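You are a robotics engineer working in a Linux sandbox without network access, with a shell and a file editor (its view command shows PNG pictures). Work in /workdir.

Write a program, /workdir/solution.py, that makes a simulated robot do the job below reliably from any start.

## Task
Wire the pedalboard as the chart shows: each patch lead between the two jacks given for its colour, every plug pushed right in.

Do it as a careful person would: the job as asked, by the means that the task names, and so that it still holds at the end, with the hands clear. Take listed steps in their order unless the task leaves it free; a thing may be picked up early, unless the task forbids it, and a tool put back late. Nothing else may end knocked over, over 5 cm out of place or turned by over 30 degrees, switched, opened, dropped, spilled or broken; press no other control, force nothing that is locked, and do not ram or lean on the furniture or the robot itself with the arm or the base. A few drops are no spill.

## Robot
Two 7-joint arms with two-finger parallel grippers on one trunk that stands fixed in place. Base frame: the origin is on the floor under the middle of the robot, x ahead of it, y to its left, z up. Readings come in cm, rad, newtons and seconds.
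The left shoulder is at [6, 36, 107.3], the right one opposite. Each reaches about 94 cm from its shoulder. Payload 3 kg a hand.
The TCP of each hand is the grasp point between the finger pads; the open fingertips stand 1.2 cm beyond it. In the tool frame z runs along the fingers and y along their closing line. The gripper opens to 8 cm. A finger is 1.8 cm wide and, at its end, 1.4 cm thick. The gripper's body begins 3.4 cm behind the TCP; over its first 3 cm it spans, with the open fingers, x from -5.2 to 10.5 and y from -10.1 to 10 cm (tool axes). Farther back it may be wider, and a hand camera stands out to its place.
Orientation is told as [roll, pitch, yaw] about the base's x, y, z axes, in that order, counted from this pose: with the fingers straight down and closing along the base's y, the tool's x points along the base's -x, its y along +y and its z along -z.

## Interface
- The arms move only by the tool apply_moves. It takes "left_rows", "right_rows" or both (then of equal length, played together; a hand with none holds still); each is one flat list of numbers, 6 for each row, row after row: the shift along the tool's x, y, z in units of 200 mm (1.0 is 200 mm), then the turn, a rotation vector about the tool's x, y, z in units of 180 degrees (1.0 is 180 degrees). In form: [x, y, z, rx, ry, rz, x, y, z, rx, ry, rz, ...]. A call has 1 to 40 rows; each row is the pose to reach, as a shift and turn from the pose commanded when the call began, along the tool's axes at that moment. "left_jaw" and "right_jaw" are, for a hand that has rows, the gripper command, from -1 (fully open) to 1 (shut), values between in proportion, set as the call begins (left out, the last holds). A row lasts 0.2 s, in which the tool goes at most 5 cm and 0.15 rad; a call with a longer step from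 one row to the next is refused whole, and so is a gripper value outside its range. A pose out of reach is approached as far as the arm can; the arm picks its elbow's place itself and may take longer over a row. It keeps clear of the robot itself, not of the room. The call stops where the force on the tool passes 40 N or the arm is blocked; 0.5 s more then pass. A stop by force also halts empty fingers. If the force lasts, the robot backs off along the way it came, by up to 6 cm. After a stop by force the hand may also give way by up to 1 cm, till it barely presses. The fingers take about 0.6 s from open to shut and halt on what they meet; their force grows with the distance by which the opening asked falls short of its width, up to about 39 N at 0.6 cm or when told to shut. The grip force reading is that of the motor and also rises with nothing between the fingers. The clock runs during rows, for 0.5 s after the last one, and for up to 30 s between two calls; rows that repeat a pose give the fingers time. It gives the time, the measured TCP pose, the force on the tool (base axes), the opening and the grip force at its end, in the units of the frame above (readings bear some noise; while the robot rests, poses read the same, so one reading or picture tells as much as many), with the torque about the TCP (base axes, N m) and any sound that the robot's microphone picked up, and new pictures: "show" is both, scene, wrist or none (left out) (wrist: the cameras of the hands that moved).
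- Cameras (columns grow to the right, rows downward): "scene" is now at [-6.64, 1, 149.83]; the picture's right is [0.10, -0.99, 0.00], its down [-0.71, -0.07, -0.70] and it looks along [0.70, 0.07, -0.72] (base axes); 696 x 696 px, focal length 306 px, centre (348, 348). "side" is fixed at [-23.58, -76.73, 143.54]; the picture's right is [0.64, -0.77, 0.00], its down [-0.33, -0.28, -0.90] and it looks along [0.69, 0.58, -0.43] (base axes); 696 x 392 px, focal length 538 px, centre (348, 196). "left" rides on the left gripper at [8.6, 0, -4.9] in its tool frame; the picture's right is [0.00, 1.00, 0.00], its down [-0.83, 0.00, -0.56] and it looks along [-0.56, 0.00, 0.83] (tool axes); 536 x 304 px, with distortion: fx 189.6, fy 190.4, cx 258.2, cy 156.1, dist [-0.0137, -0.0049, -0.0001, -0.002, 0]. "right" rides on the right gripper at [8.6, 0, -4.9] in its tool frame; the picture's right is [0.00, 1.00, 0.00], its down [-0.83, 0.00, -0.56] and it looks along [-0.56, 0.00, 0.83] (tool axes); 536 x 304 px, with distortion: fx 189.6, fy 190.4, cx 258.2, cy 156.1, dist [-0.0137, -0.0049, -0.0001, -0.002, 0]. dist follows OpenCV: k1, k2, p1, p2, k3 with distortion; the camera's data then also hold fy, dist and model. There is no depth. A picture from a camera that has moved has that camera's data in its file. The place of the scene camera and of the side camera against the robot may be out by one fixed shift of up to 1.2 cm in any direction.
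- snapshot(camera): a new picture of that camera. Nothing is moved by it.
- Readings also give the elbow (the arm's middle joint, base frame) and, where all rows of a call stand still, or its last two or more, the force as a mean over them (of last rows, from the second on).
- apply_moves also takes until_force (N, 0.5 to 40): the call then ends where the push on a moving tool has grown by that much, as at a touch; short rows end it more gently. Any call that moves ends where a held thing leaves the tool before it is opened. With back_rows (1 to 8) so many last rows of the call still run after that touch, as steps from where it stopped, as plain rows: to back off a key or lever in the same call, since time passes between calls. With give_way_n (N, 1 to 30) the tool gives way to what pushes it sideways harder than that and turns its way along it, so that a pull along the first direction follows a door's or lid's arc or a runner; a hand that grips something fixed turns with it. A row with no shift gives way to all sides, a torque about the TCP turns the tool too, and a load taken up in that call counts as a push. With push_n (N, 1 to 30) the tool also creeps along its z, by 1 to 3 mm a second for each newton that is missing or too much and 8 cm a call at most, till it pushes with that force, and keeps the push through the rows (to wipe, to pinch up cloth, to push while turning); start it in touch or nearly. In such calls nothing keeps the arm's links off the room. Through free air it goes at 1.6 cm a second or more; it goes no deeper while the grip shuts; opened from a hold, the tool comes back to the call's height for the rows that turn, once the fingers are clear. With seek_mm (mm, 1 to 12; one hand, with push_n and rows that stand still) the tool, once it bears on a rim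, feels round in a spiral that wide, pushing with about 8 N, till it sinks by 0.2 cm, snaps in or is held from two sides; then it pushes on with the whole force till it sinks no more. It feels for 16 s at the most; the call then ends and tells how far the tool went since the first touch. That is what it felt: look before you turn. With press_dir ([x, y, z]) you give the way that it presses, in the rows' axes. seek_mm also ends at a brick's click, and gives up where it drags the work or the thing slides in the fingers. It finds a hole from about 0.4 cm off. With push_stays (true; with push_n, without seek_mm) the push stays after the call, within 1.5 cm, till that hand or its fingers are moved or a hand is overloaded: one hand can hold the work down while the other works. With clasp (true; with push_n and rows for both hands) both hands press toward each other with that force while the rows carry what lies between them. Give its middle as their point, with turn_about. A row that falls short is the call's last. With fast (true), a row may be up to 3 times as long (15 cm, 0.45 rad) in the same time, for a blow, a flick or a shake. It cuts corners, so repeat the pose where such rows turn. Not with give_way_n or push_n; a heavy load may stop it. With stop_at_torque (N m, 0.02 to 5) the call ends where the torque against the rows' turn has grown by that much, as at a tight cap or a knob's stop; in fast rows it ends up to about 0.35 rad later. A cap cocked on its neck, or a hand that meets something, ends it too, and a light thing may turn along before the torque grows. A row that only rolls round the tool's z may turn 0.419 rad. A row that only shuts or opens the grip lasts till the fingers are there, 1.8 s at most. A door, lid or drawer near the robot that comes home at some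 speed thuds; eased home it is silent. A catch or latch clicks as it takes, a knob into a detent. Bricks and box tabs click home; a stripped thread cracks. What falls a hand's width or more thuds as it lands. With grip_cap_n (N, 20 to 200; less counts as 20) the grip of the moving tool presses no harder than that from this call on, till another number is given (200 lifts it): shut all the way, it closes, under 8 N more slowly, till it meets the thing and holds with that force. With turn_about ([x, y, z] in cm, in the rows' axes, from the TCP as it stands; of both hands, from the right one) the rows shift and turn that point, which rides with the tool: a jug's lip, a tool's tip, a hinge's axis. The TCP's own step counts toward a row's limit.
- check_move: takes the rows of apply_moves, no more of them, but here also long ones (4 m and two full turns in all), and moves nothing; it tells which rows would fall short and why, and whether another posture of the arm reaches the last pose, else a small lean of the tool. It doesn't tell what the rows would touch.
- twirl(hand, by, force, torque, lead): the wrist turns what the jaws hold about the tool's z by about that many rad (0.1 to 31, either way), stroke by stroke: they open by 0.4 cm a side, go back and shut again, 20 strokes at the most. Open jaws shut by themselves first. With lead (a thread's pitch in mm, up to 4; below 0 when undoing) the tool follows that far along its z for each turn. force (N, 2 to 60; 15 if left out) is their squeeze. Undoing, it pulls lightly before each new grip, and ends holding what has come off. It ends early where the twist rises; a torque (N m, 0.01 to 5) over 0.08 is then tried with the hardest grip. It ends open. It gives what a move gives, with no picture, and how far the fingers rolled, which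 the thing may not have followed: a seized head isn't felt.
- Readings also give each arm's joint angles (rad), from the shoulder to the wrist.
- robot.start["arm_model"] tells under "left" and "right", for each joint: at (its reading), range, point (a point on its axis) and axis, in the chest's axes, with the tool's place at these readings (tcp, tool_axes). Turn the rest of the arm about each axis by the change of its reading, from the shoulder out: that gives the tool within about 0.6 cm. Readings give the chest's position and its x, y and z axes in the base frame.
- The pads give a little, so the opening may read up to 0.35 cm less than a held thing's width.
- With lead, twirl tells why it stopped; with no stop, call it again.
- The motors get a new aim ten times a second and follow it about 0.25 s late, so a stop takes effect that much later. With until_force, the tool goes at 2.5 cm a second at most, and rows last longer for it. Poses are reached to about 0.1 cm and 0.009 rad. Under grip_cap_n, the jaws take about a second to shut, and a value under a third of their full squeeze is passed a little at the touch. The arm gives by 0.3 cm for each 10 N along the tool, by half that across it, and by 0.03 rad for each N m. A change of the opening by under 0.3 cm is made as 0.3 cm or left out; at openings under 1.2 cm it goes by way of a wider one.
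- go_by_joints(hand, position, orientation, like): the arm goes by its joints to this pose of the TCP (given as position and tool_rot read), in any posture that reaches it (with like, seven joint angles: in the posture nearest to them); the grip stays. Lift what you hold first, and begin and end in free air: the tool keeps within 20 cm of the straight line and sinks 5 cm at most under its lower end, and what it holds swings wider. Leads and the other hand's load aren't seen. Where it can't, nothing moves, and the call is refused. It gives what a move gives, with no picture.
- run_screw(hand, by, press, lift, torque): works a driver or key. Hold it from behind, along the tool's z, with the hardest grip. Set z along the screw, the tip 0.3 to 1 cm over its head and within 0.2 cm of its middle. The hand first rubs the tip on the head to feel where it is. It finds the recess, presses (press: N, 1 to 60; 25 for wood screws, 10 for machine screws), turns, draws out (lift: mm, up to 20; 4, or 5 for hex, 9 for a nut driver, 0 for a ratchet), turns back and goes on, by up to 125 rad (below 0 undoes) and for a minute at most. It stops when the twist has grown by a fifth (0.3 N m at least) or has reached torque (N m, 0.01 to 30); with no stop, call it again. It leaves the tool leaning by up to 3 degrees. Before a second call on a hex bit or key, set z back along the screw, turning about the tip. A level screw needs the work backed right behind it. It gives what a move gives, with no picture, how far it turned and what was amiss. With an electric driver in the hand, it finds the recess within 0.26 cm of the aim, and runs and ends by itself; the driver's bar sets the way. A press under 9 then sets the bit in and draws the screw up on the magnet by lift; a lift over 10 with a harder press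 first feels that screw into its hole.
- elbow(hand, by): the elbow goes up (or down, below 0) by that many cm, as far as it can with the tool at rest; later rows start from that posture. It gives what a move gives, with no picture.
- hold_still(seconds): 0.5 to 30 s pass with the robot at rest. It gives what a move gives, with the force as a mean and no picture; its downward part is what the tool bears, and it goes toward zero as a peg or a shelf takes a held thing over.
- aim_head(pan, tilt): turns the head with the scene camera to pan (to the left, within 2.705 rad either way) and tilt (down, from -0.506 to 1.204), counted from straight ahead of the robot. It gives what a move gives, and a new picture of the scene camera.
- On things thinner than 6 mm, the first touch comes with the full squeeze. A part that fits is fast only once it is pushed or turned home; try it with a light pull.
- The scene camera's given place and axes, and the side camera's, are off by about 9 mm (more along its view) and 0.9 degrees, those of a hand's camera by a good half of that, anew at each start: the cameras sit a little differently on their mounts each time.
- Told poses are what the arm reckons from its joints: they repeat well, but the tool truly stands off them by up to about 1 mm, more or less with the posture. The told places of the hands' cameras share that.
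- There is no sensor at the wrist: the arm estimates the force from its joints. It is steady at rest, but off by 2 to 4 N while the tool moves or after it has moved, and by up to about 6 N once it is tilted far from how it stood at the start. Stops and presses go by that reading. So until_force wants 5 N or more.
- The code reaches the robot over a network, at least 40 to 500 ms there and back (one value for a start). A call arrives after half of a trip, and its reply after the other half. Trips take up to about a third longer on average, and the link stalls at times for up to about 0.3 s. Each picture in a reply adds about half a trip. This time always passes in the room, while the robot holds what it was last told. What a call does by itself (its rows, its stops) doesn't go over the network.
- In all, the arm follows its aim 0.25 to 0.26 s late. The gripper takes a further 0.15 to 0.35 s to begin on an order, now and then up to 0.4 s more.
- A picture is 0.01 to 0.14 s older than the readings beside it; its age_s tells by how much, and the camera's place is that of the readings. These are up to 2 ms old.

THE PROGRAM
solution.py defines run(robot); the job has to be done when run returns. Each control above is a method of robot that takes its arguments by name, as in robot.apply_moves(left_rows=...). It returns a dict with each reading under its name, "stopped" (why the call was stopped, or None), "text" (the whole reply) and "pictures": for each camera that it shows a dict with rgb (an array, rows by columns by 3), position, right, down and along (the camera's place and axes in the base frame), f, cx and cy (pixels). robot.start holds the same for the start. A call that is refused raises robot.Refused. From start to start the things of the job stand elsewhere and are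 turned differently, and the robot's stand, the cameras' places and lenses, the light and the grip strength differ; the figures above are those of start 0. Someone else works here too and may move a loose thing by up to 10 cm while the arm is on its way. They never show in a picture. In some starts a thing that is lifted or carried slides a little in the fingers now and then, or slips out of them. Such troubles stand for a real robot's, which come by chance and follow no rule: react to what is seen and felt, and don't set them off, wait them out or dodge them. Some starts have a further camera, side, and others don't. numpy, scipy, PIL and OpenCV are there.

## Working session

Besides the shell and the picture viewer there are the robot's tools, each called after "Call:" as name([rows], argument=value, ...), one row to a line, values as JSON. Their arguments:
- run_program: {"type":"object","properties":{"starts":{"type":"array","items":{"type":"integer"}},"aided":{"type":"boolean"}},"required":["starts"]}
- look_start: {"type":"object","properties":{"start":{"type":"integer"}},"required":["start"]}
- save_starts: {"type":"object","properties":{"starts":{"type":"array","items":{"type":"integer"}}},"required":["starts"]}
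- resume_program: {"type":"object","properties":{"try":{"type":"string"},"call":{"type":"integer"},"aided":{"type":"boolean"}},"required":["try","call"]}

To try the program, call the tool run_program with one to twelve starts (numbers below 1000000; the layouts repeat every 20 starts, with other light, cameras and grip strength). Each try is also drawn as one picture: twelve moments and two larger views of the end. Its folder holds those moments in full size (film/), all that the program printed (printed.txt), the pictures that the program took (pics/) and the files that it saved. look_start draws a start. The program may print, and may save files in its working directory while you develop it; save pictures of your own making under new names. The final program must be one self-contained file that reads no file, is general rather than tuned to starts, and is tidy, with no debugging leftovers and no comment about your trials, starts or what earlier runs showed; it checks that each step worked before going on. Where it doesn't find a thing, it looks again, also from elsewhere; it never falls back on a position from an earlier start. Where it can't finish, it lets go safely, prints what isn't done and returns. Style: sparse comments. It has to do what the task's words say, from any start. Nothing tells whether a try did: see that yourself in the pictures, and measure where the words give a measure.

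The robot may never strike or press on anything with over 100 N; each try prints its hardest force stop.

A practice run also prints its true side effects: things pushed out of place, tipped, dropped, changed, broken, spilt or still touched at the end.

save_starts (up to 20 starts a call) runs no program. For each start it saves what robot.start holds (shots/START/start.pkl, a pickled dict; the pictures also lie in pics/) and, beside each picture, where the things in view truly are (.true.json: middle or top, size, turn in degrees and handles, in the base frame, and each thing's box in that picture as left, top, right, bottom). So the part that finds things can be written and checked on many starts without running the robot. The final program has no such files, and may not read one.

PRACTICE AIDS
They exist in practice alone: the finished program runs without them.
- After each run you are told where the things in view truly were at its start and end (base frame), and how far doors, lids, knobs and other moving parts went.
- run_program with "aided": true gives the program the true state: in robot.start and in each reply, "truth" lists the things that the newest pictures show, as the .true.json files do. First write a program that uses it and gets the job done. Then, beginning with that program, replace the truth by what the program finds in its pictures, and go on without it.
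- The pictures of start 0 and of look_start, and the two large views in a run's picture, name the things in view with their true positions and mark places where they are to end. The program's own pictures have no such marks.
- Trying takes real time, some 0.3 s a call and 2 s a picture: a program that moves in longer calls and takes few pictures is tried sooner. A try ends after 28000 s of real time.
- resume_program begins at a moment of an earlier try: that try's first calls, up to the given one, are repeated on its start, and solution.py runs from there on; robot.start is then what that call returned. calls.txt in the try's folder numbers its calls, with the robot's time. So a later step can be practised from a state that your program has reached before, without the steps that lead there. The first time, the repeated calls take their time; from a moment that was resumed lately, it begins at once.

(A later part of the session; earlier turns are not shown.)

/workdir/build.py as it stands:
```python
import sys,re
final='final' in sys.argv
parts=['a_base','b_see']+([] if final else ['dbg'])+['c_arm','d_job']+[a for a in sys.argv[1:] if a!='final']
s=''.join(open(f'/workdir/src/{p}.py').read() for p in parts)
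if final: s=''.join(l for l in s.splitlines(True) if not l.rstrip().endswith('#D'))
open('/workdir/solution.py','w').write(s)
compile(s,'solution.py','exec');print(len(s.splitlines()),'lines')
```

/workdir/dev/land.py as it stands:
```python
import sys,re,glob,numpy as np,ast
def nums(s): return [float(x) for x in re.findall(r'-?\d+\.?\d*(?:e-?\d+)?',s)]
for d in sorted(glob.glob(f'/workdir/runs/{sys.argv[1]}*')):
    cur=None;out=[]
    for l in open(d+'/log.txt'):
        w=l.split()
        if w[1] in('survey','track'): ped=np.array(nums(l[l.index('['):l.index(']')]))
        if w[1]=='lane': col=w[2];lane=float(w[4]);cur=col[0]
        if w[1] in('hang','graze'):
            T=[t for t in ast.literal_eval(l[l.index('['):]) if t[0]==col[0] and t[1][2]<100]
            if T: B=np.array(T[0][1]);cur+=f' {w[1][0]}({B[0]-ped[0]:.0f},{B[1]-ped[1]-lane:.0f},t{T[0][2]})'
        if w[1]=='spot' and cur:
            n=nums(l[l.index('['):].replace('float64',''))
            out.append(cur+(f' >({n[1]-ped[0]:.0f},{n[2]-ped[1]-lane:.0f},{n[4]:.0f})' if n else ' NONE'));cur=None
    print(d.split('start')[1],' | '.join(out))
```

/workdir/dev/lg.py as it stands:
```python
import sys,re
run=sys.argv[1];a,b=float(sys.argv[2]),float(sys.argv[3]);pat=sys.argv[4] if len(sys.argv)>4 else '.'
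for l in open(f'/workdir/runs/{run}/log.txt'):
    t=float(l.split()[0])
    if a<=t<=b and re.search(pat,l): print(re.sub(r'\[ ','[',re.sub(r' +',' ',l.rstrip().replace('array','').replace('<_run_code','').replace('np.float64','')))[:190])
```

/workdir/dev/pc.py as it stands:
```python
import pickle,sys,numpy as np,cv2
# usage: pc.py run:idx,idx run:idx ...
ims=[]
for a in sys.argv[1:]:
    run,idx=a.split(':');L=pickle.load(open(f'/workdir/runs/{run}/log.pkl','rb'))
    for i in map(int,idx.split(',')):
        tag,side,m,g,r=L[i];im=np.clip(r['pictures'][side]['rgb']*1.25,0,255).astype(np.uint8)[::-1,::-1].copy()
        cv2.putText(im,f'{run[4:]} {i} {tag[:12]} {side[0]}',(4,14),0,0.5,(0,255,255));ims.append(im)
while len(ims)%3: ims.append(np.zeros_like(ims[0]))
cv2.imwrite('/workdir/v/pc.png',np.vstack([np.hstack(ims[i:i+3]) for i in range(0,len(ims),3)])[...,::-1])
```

```bash
cd /workdir; python3 dev/sumry.py 030 | grep -E "==|TROUBLE|NOSNAP|REGRIP|UNPLUG|H H|seat|ped"; python3 dev/land.py 030 | cut -c1-150; grep -h " last " runs/030_*/log.txt | awk '{print int($4+0.5)}' | sort -n | uniq -c | tr '\n' ';'; echo; grep -h "seat?" runs/030_*/log.txt | awk '{print $5}' | sort -n | uniq -c | tr '\n' ';'; echo;  grep -h "seat?" runs/030_*/log.txt | awk '{print $6,$4}' | sort -n | head -8 | tr '\n' ';'; ls runs/030_start42/film
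```

```text
== 030_start42
 470 wl5 (-6,-45,12) H TROUBLE the white plug did not go into its
 702 gr9 (5,-40,3) H n5 F7 e0.5 ped[0.1, 0.1, 0.6]
== 030_start43
== 030_start45
 322 rl4 (-0,-33,21) H n13 F18 e0.8 NOSNAP
 466 rl0 (-8,-8,-36) n13 F16 e1.0 ped[0.4, 0.1, -0.6]
== 030_start47
 846 bl3 (-8,-33,-48) n11 F17 e0.8 NOSNAP seat3:0.32/0.73
== 030_start49
== 030_start51
 676 gl9 (-9,-22,-60) TROUBLE the green plug did not go into its
== 030_start52
 948 bl3 (-10,-33,-54) n14 F20 e1.0 NOSNAP ped[0.5, -0.0, -0.3] seat3:0.28/0.65
== 030_start53
== 030_start54
 148 yl1 (-9,-2,-66) n14 F17 e1.0 NOSNAP ped[0.3, 0.2, -0.6] seat1:0.28/1.21
== 030_start55
== 030_start56
 291 rl4 (-5,-33,18) TROUBLE something lies beside the red plug
== 030_start58
42 y >(-7,0,-21) | r >(-11,1,-3) | w >(-9,-0,-3) | g >(-10,-0,-33) | b >(-9,-2,-36)
43 y >(-9,-2,-33) | r >(-8,0,-3) | w >(-10,0,-9) | g >(-10,1,-30) | b >(-11,-0,-39)
45 y >(-8,1,-21) | r >(-8,1,-6) | w >(-11,-0,-36) | g >(-11,1,-30) | b >(-11,0,-15)
47 y >(-8,-1,-27) | r >(-9,0,-6) | w >(-8,-0,-27) | g >(-10,1,-30) | b >(-8,-0,-15)
49 y >(-9,1,-24) | r >(-10,-0,-6) | w >(-8,-0,-9) | g >(-10,0,-9) | b >(-9,2,-9)
51 y >(-9,1,-24) | r >(-10,0,-3) | w >(-9,-0,-6) | g >(-9,-2,-33) | b >(-9,-1,-33)
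52 y >(-10,2,-27) | r >(-10,0,-3) | w >(-11,0,-33) | g >(-10,1,-33) | b >(-10,0,-18)
53 y >(-10,-1,-36) | r >(-9,0,-6) | w >(-11,1,-30) | g >(-10,1,-30) | b >(-10,2,-36)
54 y >(-8,-1,-27) | r >(-10,0,-6) | w >(-9,-2,-30) | g >(-10,1,-30) | b >(-10,0,-15)
55 y >(-9,-2,-33) | r >(-8,0,-6) | w >(-10,0,-9) | g >(-10,0,-30) | b >(-10,2,-33)
56 y >(-7,-1,-27) | r >(-8,1,-3) | w >(-9,0,-3) | g >(-10,1,-30) | b >(-8,-1,-18)
58 y >(-9,1,-27) | r >(-10,0,-6) | w >(-10,0,-9) | g >(-10,-0,-33) | b >(-9,-0,-33)
      1 4;      1 5;      2 6;      6 7;      6 8;     16 9;     19 10;     27 11;     19 12;     13 13;      8 14;      1 16;      1 17;
      1 -0.12;      7 -0.08;     32 -0.04;     56 0.0;     72 0.04;     44 0.08;     22 0.12;      7 0.16;      2 0.28;      1 0.32;
0.48 red;0.53 red;0.56 red;0.56 red;0.58 blue;0.58 blue;0.58 blue;0.58 green;00_0s.png
01_33s.png
02_69s.png
03_126s.png
04_176s.png
05_250s.png
06_353s.png
07_486s.png
08_642s.png
09_794s.png
10_931s.png
11_1055s.png
```

View /workdir/runs/030_start42/film.png

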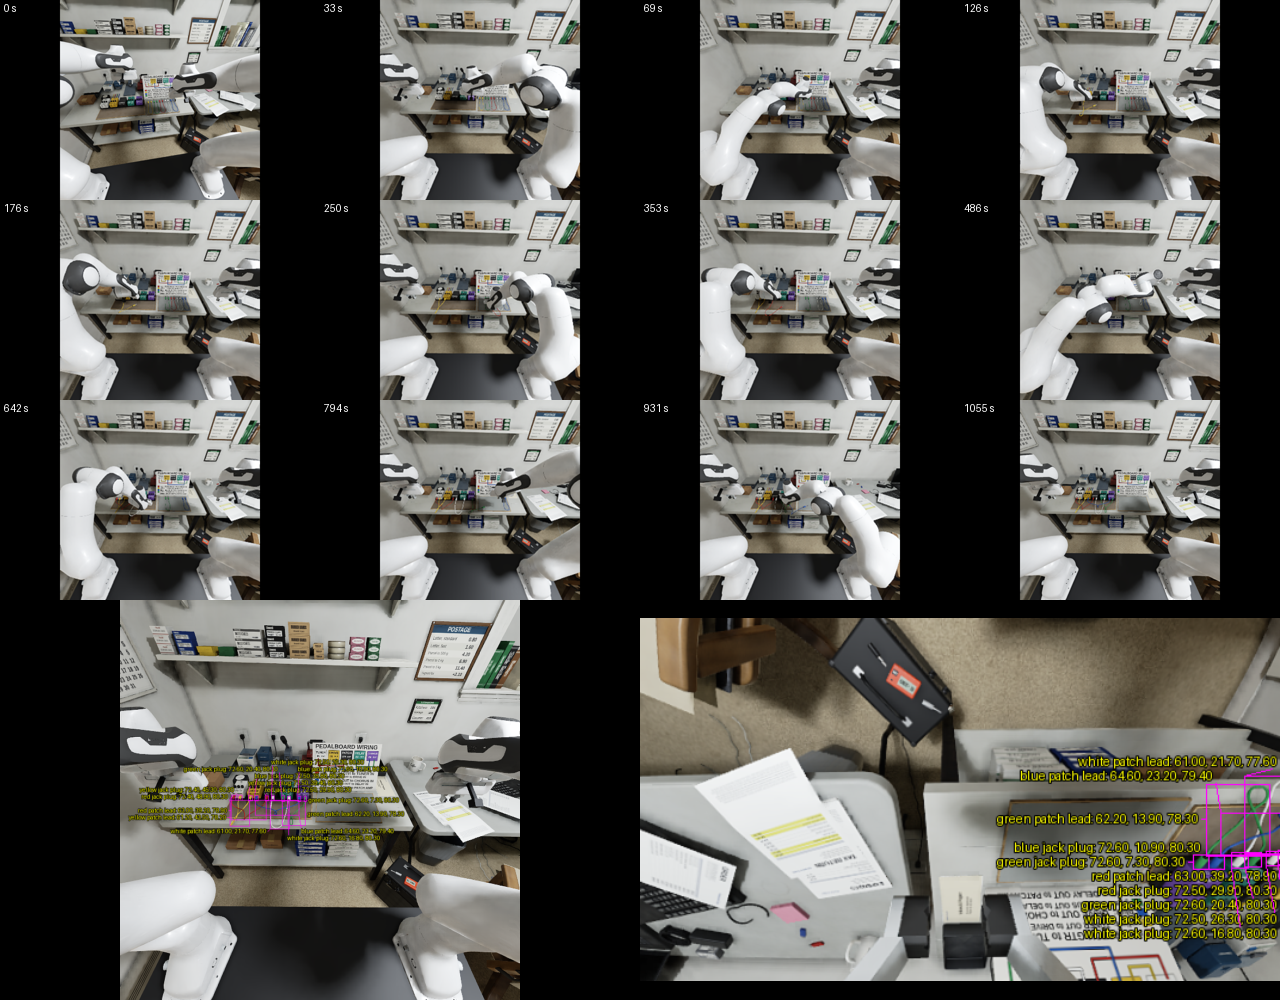

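```bash
cd /workdir; n=$(grep -o "pic[0-9]*" runs/030_start42/log.txt | tail -1 | tr -d pic); python3 dev/pc.py 030_start42:$((n-2)),$((n-1)),$n,11; python3 dev/lg.py 030_start56 288 345 | cut -c1-150 | head -30; echo; python3 dev/lg.py 030_start51 674 722 | cut -c1-150
```

```text
 290.1 . go<table_view l [70.23 -8.82 89.65] [0.1 0.2 0.1] [-0.8 0.5 -0.5] 2.18 q[0.6, 1.0, 0.0, 1.0, -0.0, 1.2, 0.6]
 291.2 . table_view<hunt l [70.21 -8.82 89.65] [0.1 -0.4 0.1] [-1.1 -0.1 -0.3] 2.18 pic32
 291.2 spot red [(0.76, ([72.05, -9.77, 76.63, 18. ])), (0.68, ([77.5 , -23.32, 76.63, -6. ]))]
 291.2 spot green [(0.53, ([82.6 , -13.52, 76.63, -6. ])), (0.53, ([82.6 , -17.07, 76.63, -3. ]))]
 291.2 spot white [(0.5, ([82.95, -31.82, 76.63, -3. ])), (0.47, ([82.85, -28.22, 76.63, -3. ])), (0.31, ([68. , -32.32, 76.63, 135. ]))]
 291.2 PLAN red left [72.05 -9.77 76.63 18. ] 4 0 True
 295.2 . go<pick l [71.78 -9.83 88.79] [0.1 -15.1 18.3] [-0.7 0.5 -0.4] 2.18 q[0.7, 1.0, -0.1, 1.1, -0.2, 0.9, 1.1]
 296.9 . pick<work l [71.82 -9.88 81.45] [-0.3 -14.9 17.9] [-0.8 -0.6 -0.2] 2.86 pic33
 296.9 fit red 0.76 [72.05 -9.77 76.63 18. ] skew 0 open 2.9
 298.3 . close_on<pick l [71.84 -9.77 79.28] [0.2 -15.1 17.8] [-1. 0.7 -0.3] 2.86
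 300.6 . close_on<pick l [71.86 -9.91 77.77] [0.1 -15.1 17.8] [-1.1 0.8 1.1] 2.86 stopped in row 7 (left hand): the force on the tool changed
 301.8 . shift<close_on l [71.76 -9.92 82.62] [0.2 -15. 17.7] [0. 0.9 -1. ] 2.86 q[0.7, 1.1, -0.1, 1.1, -0.2, 0.9, 1.1]
 301.8 TROUBLE something lies beside the red plug
 303.6 . table_view<hunt l [71.76 -9.9 88.9 ] [0.2 -15.1 17.7] [-0.9 0. -0.5] 2.86
 305.1 . go<table_view l [70.19 -8.86 89.63] [0.2 0. -0.1] [-0.7 1.3 -1.1] 2.86 q[0.6, 1.0, 0.0, 1.0, -0.0, 1.2, 0.6]
 306.2 . table_view<hunt l [70.19 -8.86 89.61] [-0.3 -0.1 0. ] [-1.2 1. -0.8] 2.86 pic34
 306.2 spot red [(0.76, ([72.05, -9.82, 76.63, 18. ])), (0.7, ([77.45, -23.32, 76.63, -6. ]))]
 306.2 spot green [(0.52, ([82.65, -13.57, 76.63, -6. ])), (0.49, ([82.65, -17.12, 76.63, -3. ]))]
 306.2 spot white [(0.5, ([82.9 , -31.92, 76.63, -6. ])), (0.5, ([82.9 , -28.27, 76.63, -3. ])), (0.32, ([66.5 , -31.72, 76.63, -30. ]))]
 306.2 PLAN red left [72.05 -9.82 76.63 18. ] 4 0 True
 310.0 . go<pick l [71.84 -9.92 88.84] [0.1 -15.1 17.9] [0.2 0.4 0.7] 2.86 q[0.7, 1.0, -0.1, 1.1, -0.2, 0.9, 1.1]
 311.7 . pick<work l [71.78 -9.88 81.38] [0. -15.1 18. ] [1. 0.1 1.3] 2.86 pic35
 311.7 fit red 0.76 [72.05 -9.82 76.63 18. ] skew 0 open 2.9
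 313.1 . close_on<pick l [71.79 -9.93 79.33] [0. -15.2 18. ] [0.3 -0.9 1.1] 2.86
 315.2 . close_on<pick l [71.84 -9.93 77.68] [-0.4 -14.7 18. ] [-1.6 1.5 4. ] 2.86
 317.3 . grip<close_on l [71.86 -10.1 77.72] [-0.4 -14.9 18. ] [2.4 -3.2 3. ] 1.26
 318.2 . close_on<pick l [71.86 -10.1 77.72] [-0.4 -14.9 18. ] [2.5 -3.1 3.2] 1.26 pic36
 318.2 held Hold(colour='red', tilt=(14.896902673401408), drop=(1.086494535360032)) 1.26
 318.2 lane red 4 -10.18
 319.8 . swing_over<work l [71.8 -9.86 86.32] [0.1 -14.8 17.9] [0.3 -0.8 -2.2] 1.26 q[0.7, 1.0, -0.1, 1.1, -0.2, 0.9, 1.1]

 674.9 . go<table_view l [47.28 12.11 89.6 ] [0.1 0.2 1.6] [-0.5 2.1 -0.6] 2.27 q[0.4, 0.1, 0.1, 2.5, -0.0, 0.6, 0.6]
 676.0 . table_view<hunt l [47.31 12.08 89.59] [0. -0.3 1.6] [-1.5 0.4 -0.4] 2.27 pic60
 676.0 spot green [(0.67, ([47.91, 12.96, 76.6 , -60. ])), (0.25, ([53.81, 30.26, 76.6 , 15. ]))]
 676.0 PLAN green left [47.91 12.96 76.6 -60. ] 9 0 True
 678.5 . go<pick l [47.74 13.02 88.75] [4. -15. -31.3] [-0.3 1.8 0. ] 2.27 q[0.4, 0.1, 0.1, 2.6, -0.3, 0.2, 0.2]
 680.2 . pick<work l [47.66 13.06 81.52] [4.4 -14.6 -31.1] [-0.2 0. 0.9] 4.18 pic61
 680.2 fit green 0.76 [47.91 13.06 76.6 -60. ] skew 30 open 4.16
 681.7 . close_on<pick l [47.64 13.08 79.34] [4.2 -15.3 -31. ] [0.9 1.9 -1.3] 4.18
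 683.8 . close_on<pick l [47.71 13.17 77.54] [3.9 -14.9 -31. ] [-1.1 1.7 0.7] 4.18
 686.0 . grip<close_on l [47.7 13.16 77.55] [3.8 -14.9 -31. ] [-2. 1.2 0.4] 1.26
 686.9 . close_on<pick l [47.7 13.16 77.55] [3.8 -14.9 -31. ] [-2.1 1. 0.4] 1.26 pic62
 686.9 held Hold(colour='green', tilt=(14.896902673401401), drop=(0.9492902281309767)) 1.26
 688.8 . face<insert l [47.64 13.19 88.76] [3.8 -14.8 -30.9] [-1.7 0.1 -2.1] 1.26
 690.8 . go<face l [51.78 10.19 88.8 ] [-0.2 -14.9 1.4] [-0.2 1.4 -0.3] 1.26 q[0.6, 0.2, -0.1, 2.4, -0.4, 0.3, 0.9]
 691.9 . face<insert l [51.77 10.19 88.81] [-0.2 -14.9 1.3] [0. 1.4 -0.4] 1.26 pic63
 691.9 track [57.12 34.65 80.3 1.1 ] 7 7 True 19.0
 693.8 . insert<work l [50.82 13.8 81.27] [0.3 -14.9 1.2] [0.7 1. 0.1] 1.26
 695.0 . insert<work l [51.53 13.7 81.3 ] [0.3 -14.9 1.2] [-1. 1.7 0.2] 1.26
 696.1 . insert<work l [52.15 13.77 81.27] [-0.2 -14.9 1.3] [-1.7 -0.2 -1.2] 1.26
 697.1 . insert<work l [52.16 13.77 81.29] [-0.2 -14.9 1.3] [-1.8 -0.4 -1.3] 1.26 pic64
 699.2 . insert<work l [52.58 13.78 81.21] [-0.2 -14.9 1.3] [-1.4 1.5 -1.9] 1.26 stopped in row 6 (left hand): the force on the tool changed
 699.2 push 9 -3.24 [0.4 1.9 -0.6] False
 703.2 . twist<drive_home l [53.12 13.82 81.2 ] [-0.4 -15. 1. ] [-0.5 3.3 -3.4] 1.24
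 703.2 twist 0 [-2.7 0. 0. ] [1.3 3.7 -2.1] False
 707.4 . twist<drive_home l [53.6 13.84 81.19] [-0.1 -14.9 1.3] [-4. 3.1 -4.8] 1.24
 707.4 twist 0 [-2.22 0. 0. ] [-2.2 3.5 -3.5] False
 708.3 . shift<drive_home l [53.61 13.84 81.19] [-0.2 -14.9 1.3] [-4.3 3. -4.5] 1.24 q[0.7, 0.4, -0.3, 2.4, -0.2, 0.1, 0.7]
 712.4 . twist<pull_out l [53.12 13.85 81.26] [-0.6 -14.9 1. ] [-1.9 3.4 -1.8] 1.24
 712.4 untwist 2.7 [2.4 0.4 2.7]
 716.4 . twist<pull_out l [52.6 13.75 81.28] [-0.5 -15. 1.1] [-0.2 0.6 -0.2] 1.24
 716.4 untwist 3.22 [4.1 -2.4 4.3]
 718.7 . shift<pull_out l [50.04 13.72 81.27] [-0.5 -15. 1. ] [0.5 -1.2 -2.2] 1.24 q[0.8, 0.4, -0.3, 2.5, -0.3, 0.0, 0.8]
 718.7 TROUBLE the green plug did not go into its jack
 718.7 put [49.87 13.47 76.6 ]
 720.3 . put_down<let_go l [50.01 13.68 88.8 ] [-0.5 -15. 1. ] [1.6 0.4 -1.3] 1.24
 721.9 . go<put_down l [49.62 13.43 88.77] [0.1 -15. 1.3] [-2. -0.3 -1.1] 1.24 q[0.5, 0.1, -0.0, 2.6, -0.5, 0.3, 0.9]
```

View /workdir/v/pc.png

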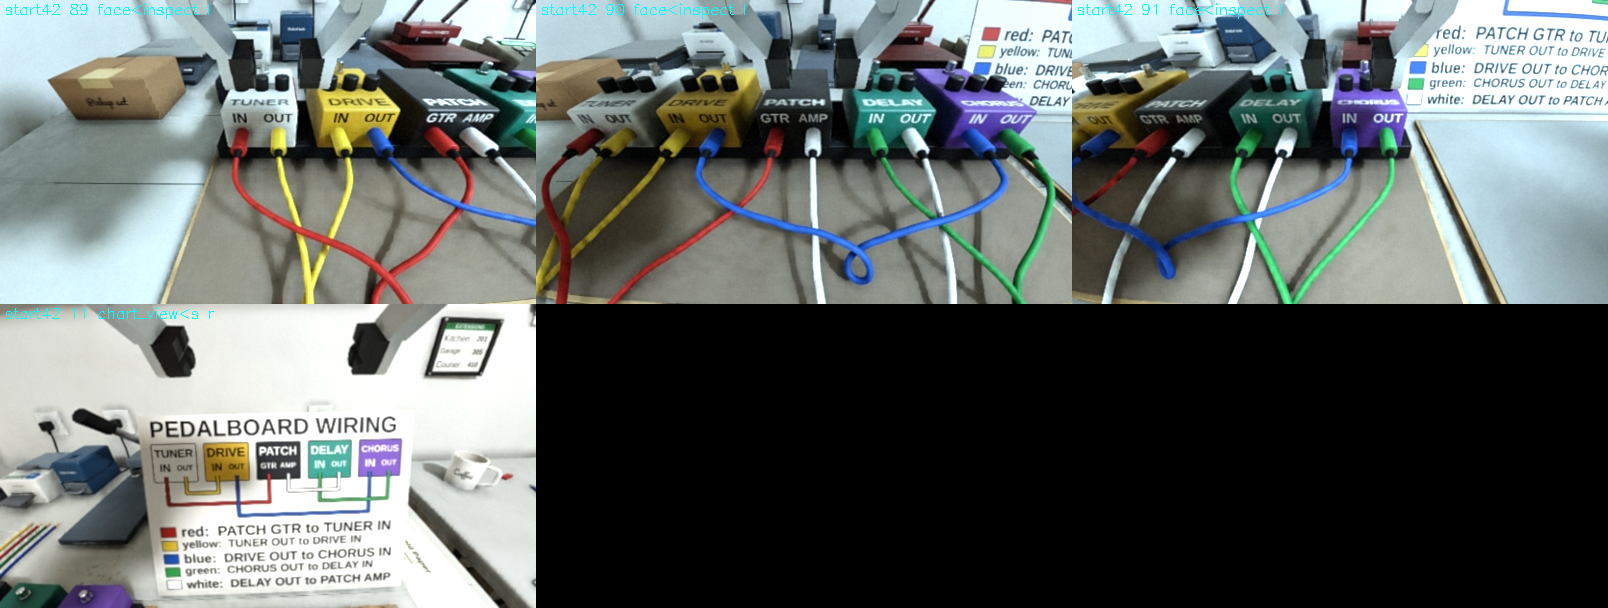

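```bash
cd /workdir && python3 build.py final && python3 dev/lint.py final; wc -l solution.py; sed -n 1,420p solution.py
```

```text
1244 lines
1244 solution.py
"""Wire a pedalboard with patch leads as its chart shows. Lengths are in cm, angles in degrees."""
import itertools
from collections import namedtuple

import cv2
import numpy as np
from scipy.optimize import least_squares
from scipy.spatial.transform import Rotation

UP = np.array([0.0, 0.0, 1.0])
FINGERS_DOWN = np.diag([-1.0, 1.0, -1.0])
PAD = np.array([0.2, 4.38, 0.06])  # middle of an open finger's pad, tool axes
FOLDED = 24.0  # from shoulder to wrist with the elbow fully bent

# The pedalboard's frame lies midway along the row of jacks, with x into the pedals.
PEDALS = ("white", "amber", "black", "teal", "purple")
PEDAL_Y = 9.5 * np.arange(2, -3, -1)
JACKS = np.array([[0.0, y + side, 0.0] for y in PEDAL_Y for side in (1.8, -1.8)])
JACK_HEIGHT = 4.4


def turn(axis, degrees):
    return Rotation.from_euler(axis, degrees, degrees=True).as_matrix()


def attitude(tilt, yaw=0.0, roll=0.0):
    return turn("z", yaw) @ turn("x", roll) @ turn("y", -tilt) @ FINGERS_DOWN


def place(pose, points):
    """Points of a frame that stands at pose (x, y, z, yaw), in base axes."""
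    return np.asarray(points, float) @ turn("z", pose[3]).T + pose[:3]


def local(pose, points):
    return (np.asarray(points, float) - pose[:3]) @ turn("z", pose[3])


def grid(*axes):
    return np.stack(np.meshgrid(*axes, indexing="ij"), -1).reshape(-1, len(axes))


def span(half, step):
    return np.arange(-round(half / step), round(half / step) + 1) * step


def wrap(degrees):
    return (degrees + 180) % 360 - 180


class View:
    """A picture with its camera, corrected by the mount error (shift, rotation vector)."""

    def __init__(self, picture, mount=np.zeros(6), gain=np.ones(3), fingers=None):
        self.picture = picture
        self.gain = gain
        self.fingers = fingers
        axes = np.array([picture[k] for k in ("right", "down", "along")], float).T
        self.eye = np.array(picture["position"], float) + axes @ mount[:3]
        self.axes = axes @ Rotation.from_rotvec(mount[3:]).as_matrix()
        self.focal = np.array([picture["f"], picture.get("fy", picture["f"])])
        self.centre = np.array([picture["cx"], picture["cy"]])
        self.dist = np.array(picture.get("dist", np.zeros(5)), float)

    @property
    def rgb(self):
        return (self.picture["rgb"] * self.gain).astype(np.float32)

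    def distort(self, n):
        k1, k2, p1, p2, k3 = self.dist
        x, y = n[..., 0], n[..., 1]
        r = np.minimum(x * x + y * y, 3.5)
        g = 1 + r * (k1 + r * (k2 + r * k3))
        return np.stack([x * g + 2 * p1 * x * y + p2 * (r + 2 * x * x),
                         y * g + 2 * p2 * x * y + p1 * (r + 2 * y * y)], -1)

    def project(self, points):
        q = (np.asarray(points, float) - self.eye) @ self.axes
        n = np.clip(q[..., :2] / np.maximum(q[..., 2:], 1e-3), -4, 4)
        return self.distort(n) * self.focal + self.centre

    def shows(self, points, margin=3):
        uv = self.project(points)
        size = np.array(self.picture["rgb"].shape[1::-1])
        return np.all((uv > margin) & (uv < size - 1 - margin), -1)

    def clear_of_fingers(self, points):
        u, v = np.moveaxis(self.project(points), -1, 0)
        if self.fingers is None:
            return np.ones(u.shape, bool)
        (left, top), (right, _) = self.project(self.fingers)
        below = v - top + 4
        return (below < 0) | (u < left - 4 - 1.4 * below) | (u > right + 4 + 1.4 * below)

    def sample(self, image, points):
        """The image's values at a rows x columns array of points; zero outside the picture."""
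        uv = self.project(points).astype(np.float32)
        return cv2.remap(image, uv[..., 0], uv[..., 1], cv2.INTER_LINEAR)


def find_pads(pictures, expected):
    """Pixels of the two finger pads: the dark blobs that stay put while the scenery changes."""
    bright = cv2.GaussianBlur(np.max([p["rgb"].max(2) for p in pictures], 0).astype(np.float32), (0, 0), 0.7)
    found = []
    for u, v in np.round(expected).astype(int):
        left, top = u - 65, v - 60
        part = bright[top:top + 120, left:left + 130]
        pad = cv2.blur(part, (13, 21)).min()
        dark = (part < pad + 0.3 * (np.median(part) - pad)).astype(np.uint8)
        dark = cv2.morphologyEx(dark, cv2.MORPH_OPEN, np.ones((7, 7), np.uint8))
        _, _, stats, middles = cv2.connectedComponentsWithStats(dark)
        if len(stats) < 2:
            return None
        k = 1 + stats[1:, cv2.CC_STAT_AREA].argmax()
        if not 950 < stats[k, cv2.CC_STAT_AREA] < 2300:
            return None
        found.append(middles[k] + (left, top))
    return np.array(found)


def white_balance(pictures):
    """Channel gains that turn the bright, nearly colourless parts of the room grey."""
    rgb = np.concatenate([p["rgb"][::4, ::4].reshape(-1, 3) for p in pictures]).astype(float) + 1
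    rgb = rgb[(rgb.min(1) > np.percentile(rgb.min(1), 60)) & (rgb.max(1) < 250)]
    grey = np.median(rgb / rgb.mean(1, keepdims=True), 0)
    return 1 / grey


# Hue (degrees), hue tolerance and full strength of each colour in log-chroma space.
TINTS = {"red": (35, 14, 0.85), "amber": (81, 14, 0.8), "yellow": (85, 13, 0.58), "green": (158, 24, 0.5),
         "teal": (202, 24, 0.55), "blue": (243, 22, 0.65), "purple": (304, 28, 0.42)}
LEADS = ("red", "yellow", "green", "blue", "white")


def chroma(rgb):
    r, g, b = np.moveaxis(np.log(rgb + 10), -1, 0)
    return (r - g) / 2 ** 0.5 + 1j * (r + g - 2 * b) / 6 ** 0.5


def tint(rgb, colour):
    hue, tolerance, full = TINTS[colour]
    c = chroma(rgb)
    off = wrap(np.angle(c, deg=True) - hue) / tolerance
    floor = 0.55 if colour == "amber" else 0.35  # wood is a pale amber
    return (np.clip((abs(c) / full - floor) / (1 - floor), 0, 1) * np.exp(-off ** 4)).astype(np.float32)


def box(x, y, z):
    return grid(x, y, z).astype(float)


def rod(start, end, radius):
    a = np.linspace(0, 2 * np.pi, 16, endpoint=False)
    return np.array([[x, radius * np.cos(t), radius * np.sin(t)] for x in (start, end) for t in a])


# A model lists convex parts: the map that each shows in, its weight, its corners and what hides it.
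PEDAL_MODEL = [(c, 1 / 3, box((0, 11.6), (y - 3.55, y + 3.55), (-2.0, 2.6)), [])
               for c, y in zip(PEDALS, PEDAL_Y) if c in TINTS]

# The chart's frame lies in the middle box of its diagram, with x up the sheet and z out of it.
CHART_LEAN = 20
CHART_Y = 8.0 * np.arange(2, -3, -1)
CHART_MODEL = [(c, 1 / 3, box((-2.95, 2.95), (y - 3.35, y + 3.35), (0,)), [])
               for c, y in zip(PEDALS, CHART_Y) if c in TINTS]
CHART_BULK = np.array([[x, y, z] for x, z in ((-8.3, -22), (8, -22), (2.5, 7), (8, 7)) for y in (-21, 21)])

# A plug's frame lies in the middle of its coloured body, with x toward the tip.
PLUG_RADIUS = 0.7
PLUG_SHOULDER = 1.45
PLUG_TIP = 4.5
BODY = rod(-PLUG_SHOULDER, PLUG_SHOULDER, PLUG_RADIUS)
RELIEF = rod(-2.25, -PLUG_SHOULDER, 0.38)
CABLE = rod(-3.8, -2.25, 0.22)
PLUG_MODEL = [("body", 0.6, BODY, [RELIEF]), ("dark", 0.25, RELIEF, [CABLE]), ("body", 0.15, CABLE, [])]


def level_grid(centre, reach, step):
    x, y = span(reach[0], step), span(reach[1], step)
    return centre + np.stack(np.broadcast_arrays(x[:, None], y[None, :], 0.0), -1)


def outline(view, parts, plane):
    """Mask of convex parts as the camera sees them on a level grid."""
    mask = np.zeros(plane.shape[:2], np.uint8)
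    corner, step = plane[0, 0], plane[0, 1, 1] - plane[0, 0, 1]
    for part in parts:
        d = part - view.eye
        flat = view.eye + d * (corner[2] - view.eye[2]) / np.minimum(d[:, 2:], -0.5)
        hull = cv2.convexHull(((flat - corner)[:, 1::-1] / step).astype(np.float32))
        cv2.fillConvexPoly(mask, np.round(hull * 16).astype(np.int32), 1, shift=4)
    return mask


def search(view, model, maps, centre, reach, yaws, step, size, rim):
    """Score a model's silhouette round centre; gives the places, their scores and best yaws."""
    plane = level_grid(centre, np.add(reach, size), step)
    window = level_grid(centre, size, step)
    images = maps(view, plane, step)
    disc = cv2.getStructuringElement(cv2.MORPH_ELLIPSE, (2 * round(rim / step) + 1,) * 2)
    scores = []
    for yaw in yaws:
        pose, score = np.r_[centre, yaw], 0
        for name, weight, part, hidden in model:
            inside = outline(view, [place(pose, part)], window)
            inside &= 1 - outline(view, [place(pose, p) for p in hidden], window)
            around = cv2.dilate(inside, disc) - inside
            kernel = inside / max(inside.sum(), 1) - around / max(around.sum(), 1)
            score = score + weight * cv2.matchTemplate(images[name], kernel.astype(np.float32), cv2.TM_CCORR)
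        scores.append(score)
    rows, columns = scores[0].shape
    places = plane[len(window) // 2:, window.shape[1] // 2:][:rows, :columns]
    return places, np.max(scores, 0), np.asarray(yaws)[np.argmax(scores, 0)]


def best_of(places, scores, yaws):
    k = np.unravel_index(scores.argmax(), scores.shape)
    return float(scores[k]), np.r_[places[k], yaws[k]]


def find_row(view, model, centre, reach, heights, yaws, step, hidden=()):
    """Score and pose of the pedals, or of their boxes on the chart."""
    tints = {part[0]: tint(view.rgb, part[0]) for part in model}

    def maps(view, plane, _):
        usable = 1 - outline(view, hidden, plane)
        return {c: view.sample(image, plane) * usable for c, image in tints.items()}

    def best(centre, reach, heights, yaws, step):
        found = []
        for z in heights:
            along = view.eye + (centre - view.eye) * (z - view.eye[2]) / (centre[2] - view.eye[2])
            found.append(best_of(*search(view, model, maps, along, reach, yaws, step, (30, 32), 1.6)))
        return max(found, key=lambda f: f[0])

    _, pose = best(np.asarray(centre, float), reach, heights, yaws, step)
    rise = (heights[1] - heights[0]) * span(0.67, 0.33) if len(heights) > 1 else np.zeros(1)
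    return best(pose[:3], (3, 3), pose[2] + rise, pose[3] + span(3, 1.5), step / 2)


def plug_maps(colour, hidden):
    def maps(view, plane, step):
        rgb = view.sample(view.rgb, plane)
        usable = view.shows(plane) & view.clear_of_fingers(plane)
        usable &= outline(view, hidden, plane) == 0
        light = np.log(rgb.max(-1) + 10)
        shrink = step / 0.3
        small = cv2.resize(np.where(usable, light, np.median(light)), None, fx=shrink, fy=shrink,
                           interpolation=cv2.INTER_AREA)
        ground = cv2.medianBlur((small * 45).astype(np.uint8), 15) / np.float32(45)
        ground = cv2.resize(ground, light.shape[::-1])
        pale = np.clip(1.6 - abs(chroma(rgb)) / 0.15, 0, 1)
        if colour == "white":
            body = np.clip((light - ground) / 0.2, 0, 1) * pale
        else:
            body = tint(rgb, colour)
        dark = np.clip((ground - light - 0.3) / 0.6, 0, 1)
        return {"body": (body * usable).astype(np.float32), "dark": (dark * usable).astype(np.float32)}
    return maps


def fit_plug(view, colour, pose, hidden=(), reach=0.9):
    return best_of(*search(view, PLUG_MODEL, plug_maps(colour, hidden), pose[:3], (reach, reach),
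                           pose[3] + span(15, 3), 0.05, (4.6, 4.6), 0.45))


def find_plugs(view, colour, centre, reach, hidden=(), count=3):
    """The likeliest plugs of a colour that lie level round centre, as (score, pose), best first."""
    places, scores, yaws = search(view, PLUG_MODEL, plug_maps(colour, hidden), centre, reach,
                                  np.arange(-180, 180, 15), 0.15, (4.6, 4.6), 0.45)
    fits = []
    for _ in range(count):
        score, pose = best_of(places, scores, yaws)
        if score < 0.15:
            break
        scores[np.linalg.norm(places - pose[:3], axis=-1) < 1.3] = 0
        fits += [fit_plug(view, colour, pose + (0, 0, 0, flip), hidden) for flip in (0, 180)]
    found = []
    for score, pose in sorted(fits, key=lambda f: -f[0]):
        if not any((abs(local(other, pose[:3])[:2]) < (4.5, 1.2)).all() for _, other in found):
            found.append((score, np.r_[pose[:3], wrap(pose[3])]))
    return found


def face_patch(view, image, pose, point, half, step=0.04):
    y, z = span(half[0], step), span(half[1], step)
    points = place(pose, point + np.stack(np.broadcast_arrays(0.0, y[None, :], z[:, None]), -1))
    return points, view.sample(image, points)


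def match_face(view, image, pose, point, template, reach, mask=None, step=0.04):
    """Correlation and pixel of a template's best fit on the pedals' fronts near point."""
    half = (np.array(template.shape[::-1]) - 1) // 2
    points, patch = face_patch(view, image, pose, point, half * step + reach)
    fit = np.nan_to_num(cv2.matchTemplate(patch, template, cv2.TM_CCOEFF_NORMED, mask=mask), posinf=0, neginf=0)
    row, column = np.unravel_index(fit.argmax(), fit.shape)
    if not (0 < row < fit.shape[0] - 1 and 0 < column < fit.shape[1] - 1):
        return 0.0, None
    return float(fit[row, column]), view.project(points[row + half[1], column + half[0]])


RADII = np.hypot(*np.meshgrid(span(0.48, 0.04), span(0.48, 0.04)))
HOLE = np.clip((RADII - 0.30) / 0.08, 0, 1).astype(np.float32)
HOLE_MASK = (RADII < 0.48).astype(np.float32)
LABEL = np.array([0.0, 0.0, 1.65])
LABEL_SIZE = (1.6, 0.72)


def sight_jacks(view, pose, jacks, reach, labels=None):
    """Pairs of a pedalboard point and its pixel: the holes of the jacks and the print above them."""
    grey, pairs = view.rgb.sum(2), []
    for k, jack in enumerate(JACKS):
        wanted = [(jack, HOLE, HOLE_MASK, 0.8)] if k in jacks else []
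        if labels and k in labels:
            wanted.append((jack + LABEL, labels[k], None, 0.8))
        for point, template, mask, least in wanted:
            at = place(pose, point)
            facing = -local(pose, view.eye)[0] / np.linalg.norm(at - view.eye)
            if view.shows(at, 12) and facing > 0.5 and view.clear_of_fingers(at):
                score, pixel = match_face(view, grey, pose, point, template, reach, mask)
                if score > least:
                    pairs.append((point, pixel))
    return pairs


def sight_seat(view, pose, k, colour):
    """How far a plug of this colour stands out of jack k, judged by its rear face; None if none shows there."""
    gaps, angles = np.arange(-0.6, 3.0, 0.04), np.radians(span(60, 10))
    centres = JACKS[k] - np.outer(2 * PLUG_SHOULDER + gaps, (1, 0, 0))
    arc = np.c_[0 * angles, np.sin(angles), np.cos(angles)]
    rgb = view.rgb
    ring, relief = (view.sample(rgb, place(pose, centres[:, None] + radius * arc)) for radius in (0.5, 0.32))
    contrast = np.log((ring.max(-1) + 10) / (relief.max(-1) + 10)).mean(1)
    shade = ring.mean(1)
    contrast[abs(chroma(shade)) > 0.2 if colour == "white" else tint(shade, colour) < 0.25] = 0
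    return gaps[contrast.argmax()] if contrast.max() > 0.3 else None


def find_chart(view, centre, reach, depths, yaw, hidden):
    """Score and pose of the chart, and the two jacks of each colour (None if they can't be read)."""
    frame = turn("z", yaw) @ turn("y", CHART_LEAN - 90)
    flat = View(view.picture, gain=view.gain, fingers=None if view.fingers is None else view.fingers @ frame)
    flat.eye, flat.axes = view.eye @ frame, frame.T @ view.axes
    centre = centre @ frame
    score, pose = find_row(flat, CHART_MODEL, centre, reach, centre[2] + depths, [0.0], 0.5,
                           [part @ frame for part in hidden])
    return score, np.r_[frame @ pose[:3], yaw], read_chart(flat, pose)


def read_chart(view, pose):
    """Sort the ports of the diagram by the colour of the line that leaves each."""
    rgb, ends = view.rgb, {c: [] for c in LEADS}
    for k in range(len(JACKS)):
        port = (-3.8, CHART_Y[k // 2] + (-1.58 if k % 2 else 1.58), 0)
        points = place(pose, level_grid(np.array(port), (0.4, 0.9), 0.1))
        if not (view.shows(points).all() and view.clear_of_fingers(points).all()):
            return None
        stub = view.sample(rgb, points).mean(0)
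        c = chroma(stub) - chroma(stub[stub.sum(1).argmax()])
        c = c[abs(c).argmax()]
        if abs(c) > 0.14:
            ends[min(LEADS[:4], key=lambda n: abs(wrap(np.angle(c, deg=True) - TINTS[n][0])))].append(k)
        elif stub.sum(1).min() < 0.92 * stub.sum(1).max():
            ends["white"].append(k)
    return ends if all(len(pair) == 2 for pair in ends.values()) else None


def fit_pose(residuals, start, spread):
    """Robust fit to pixel residuals, near start; gives the values and which pixels agree."""
    def scaled(x):
        return np.r_[residuals(x).ravel() / 0.4, (x - start) / spread]

    x = least_squares(scaled, start, loss="soft_l1", x_scale=spread).x
    return x, np.linalg.norm(residuals(x), axis=1) < 1.5


def colours_agree(view, pose):
    """Whether the pedals in sight have the colours that they should have at this pose."""
    rgb = view.rgb
    for colour, y in zip(PEDALS, PEDAL_Y):
        points = place(pose, grid((0.0,), y + span(3, 0.5), (0.8, 2.4)))
        points = points[view.shows(points) & view.clear_of_fingers(points)][None]
        if points.shape[1] > 16:
            front = view.sample(rgb, points)
            share = {c: (tint(front, c) > 0.25).mean() for c in PEDALS if c in TINTS}
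            if share.pop(colour, 1) < 0.25 or max(share.values()) > 0.6:
                return False
    return True


class Trouble(Exception):
    """A step that did not work."""


class Arm:
    def __init__(self, robot, side):
        self.robot, self.side = robot, side
        self.mount, self.gain = np.zeros(6), np.ones(3)
        self.home = np.array([42.0, 48.0 if side == "left" else -48.0, 108.0])
        self.hold = None
        model = robot.start["arm_model"][side]
        chest, frame = np.array(robot.start["chest position"]), np.array(robot.start["chest axes"])
        points = chest + model["point"] @ frame
        self.hinges = list(zip(points, model["axis"] @ frame, model["at"]))
        self.limits = np.transpose(model["range"]) + [[0.1], [-0.1]]
        self.tool = chest + model["tcp"] @ frame, (model["tool_axes"] @ frame).T
        self.shoulder = points[0]
        self.length = np.linalg.norm(points[3] - points[1]) + np.linalg.norm(points[4] - points[3])
        wrist = (points[5] - self.tool[0]) @ self.tool[1]
        self.wrist = np.hypot(wrist[0], wrist[1]), wrist[2]
        self.read(robot.start)

    def read(self, reply):
        self.position = np.array(reply[self.side + "_position"])
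        self.axes = Rotation.from_euler("xyz", reply[self.side + "_tool_rot"]).as_matrix() @ FINGERS_DOWN
        self.joints = np.array(reply[self.side + "_joint angles"])
        self.force = np.array(reply[self.side + "_wrist_force"])
        self.width = reply[self.side + "_grip_width"]
        self.stopped = reply.get("stopped")
        self.snapped = "snap" in str(reply.get("heard"))
```

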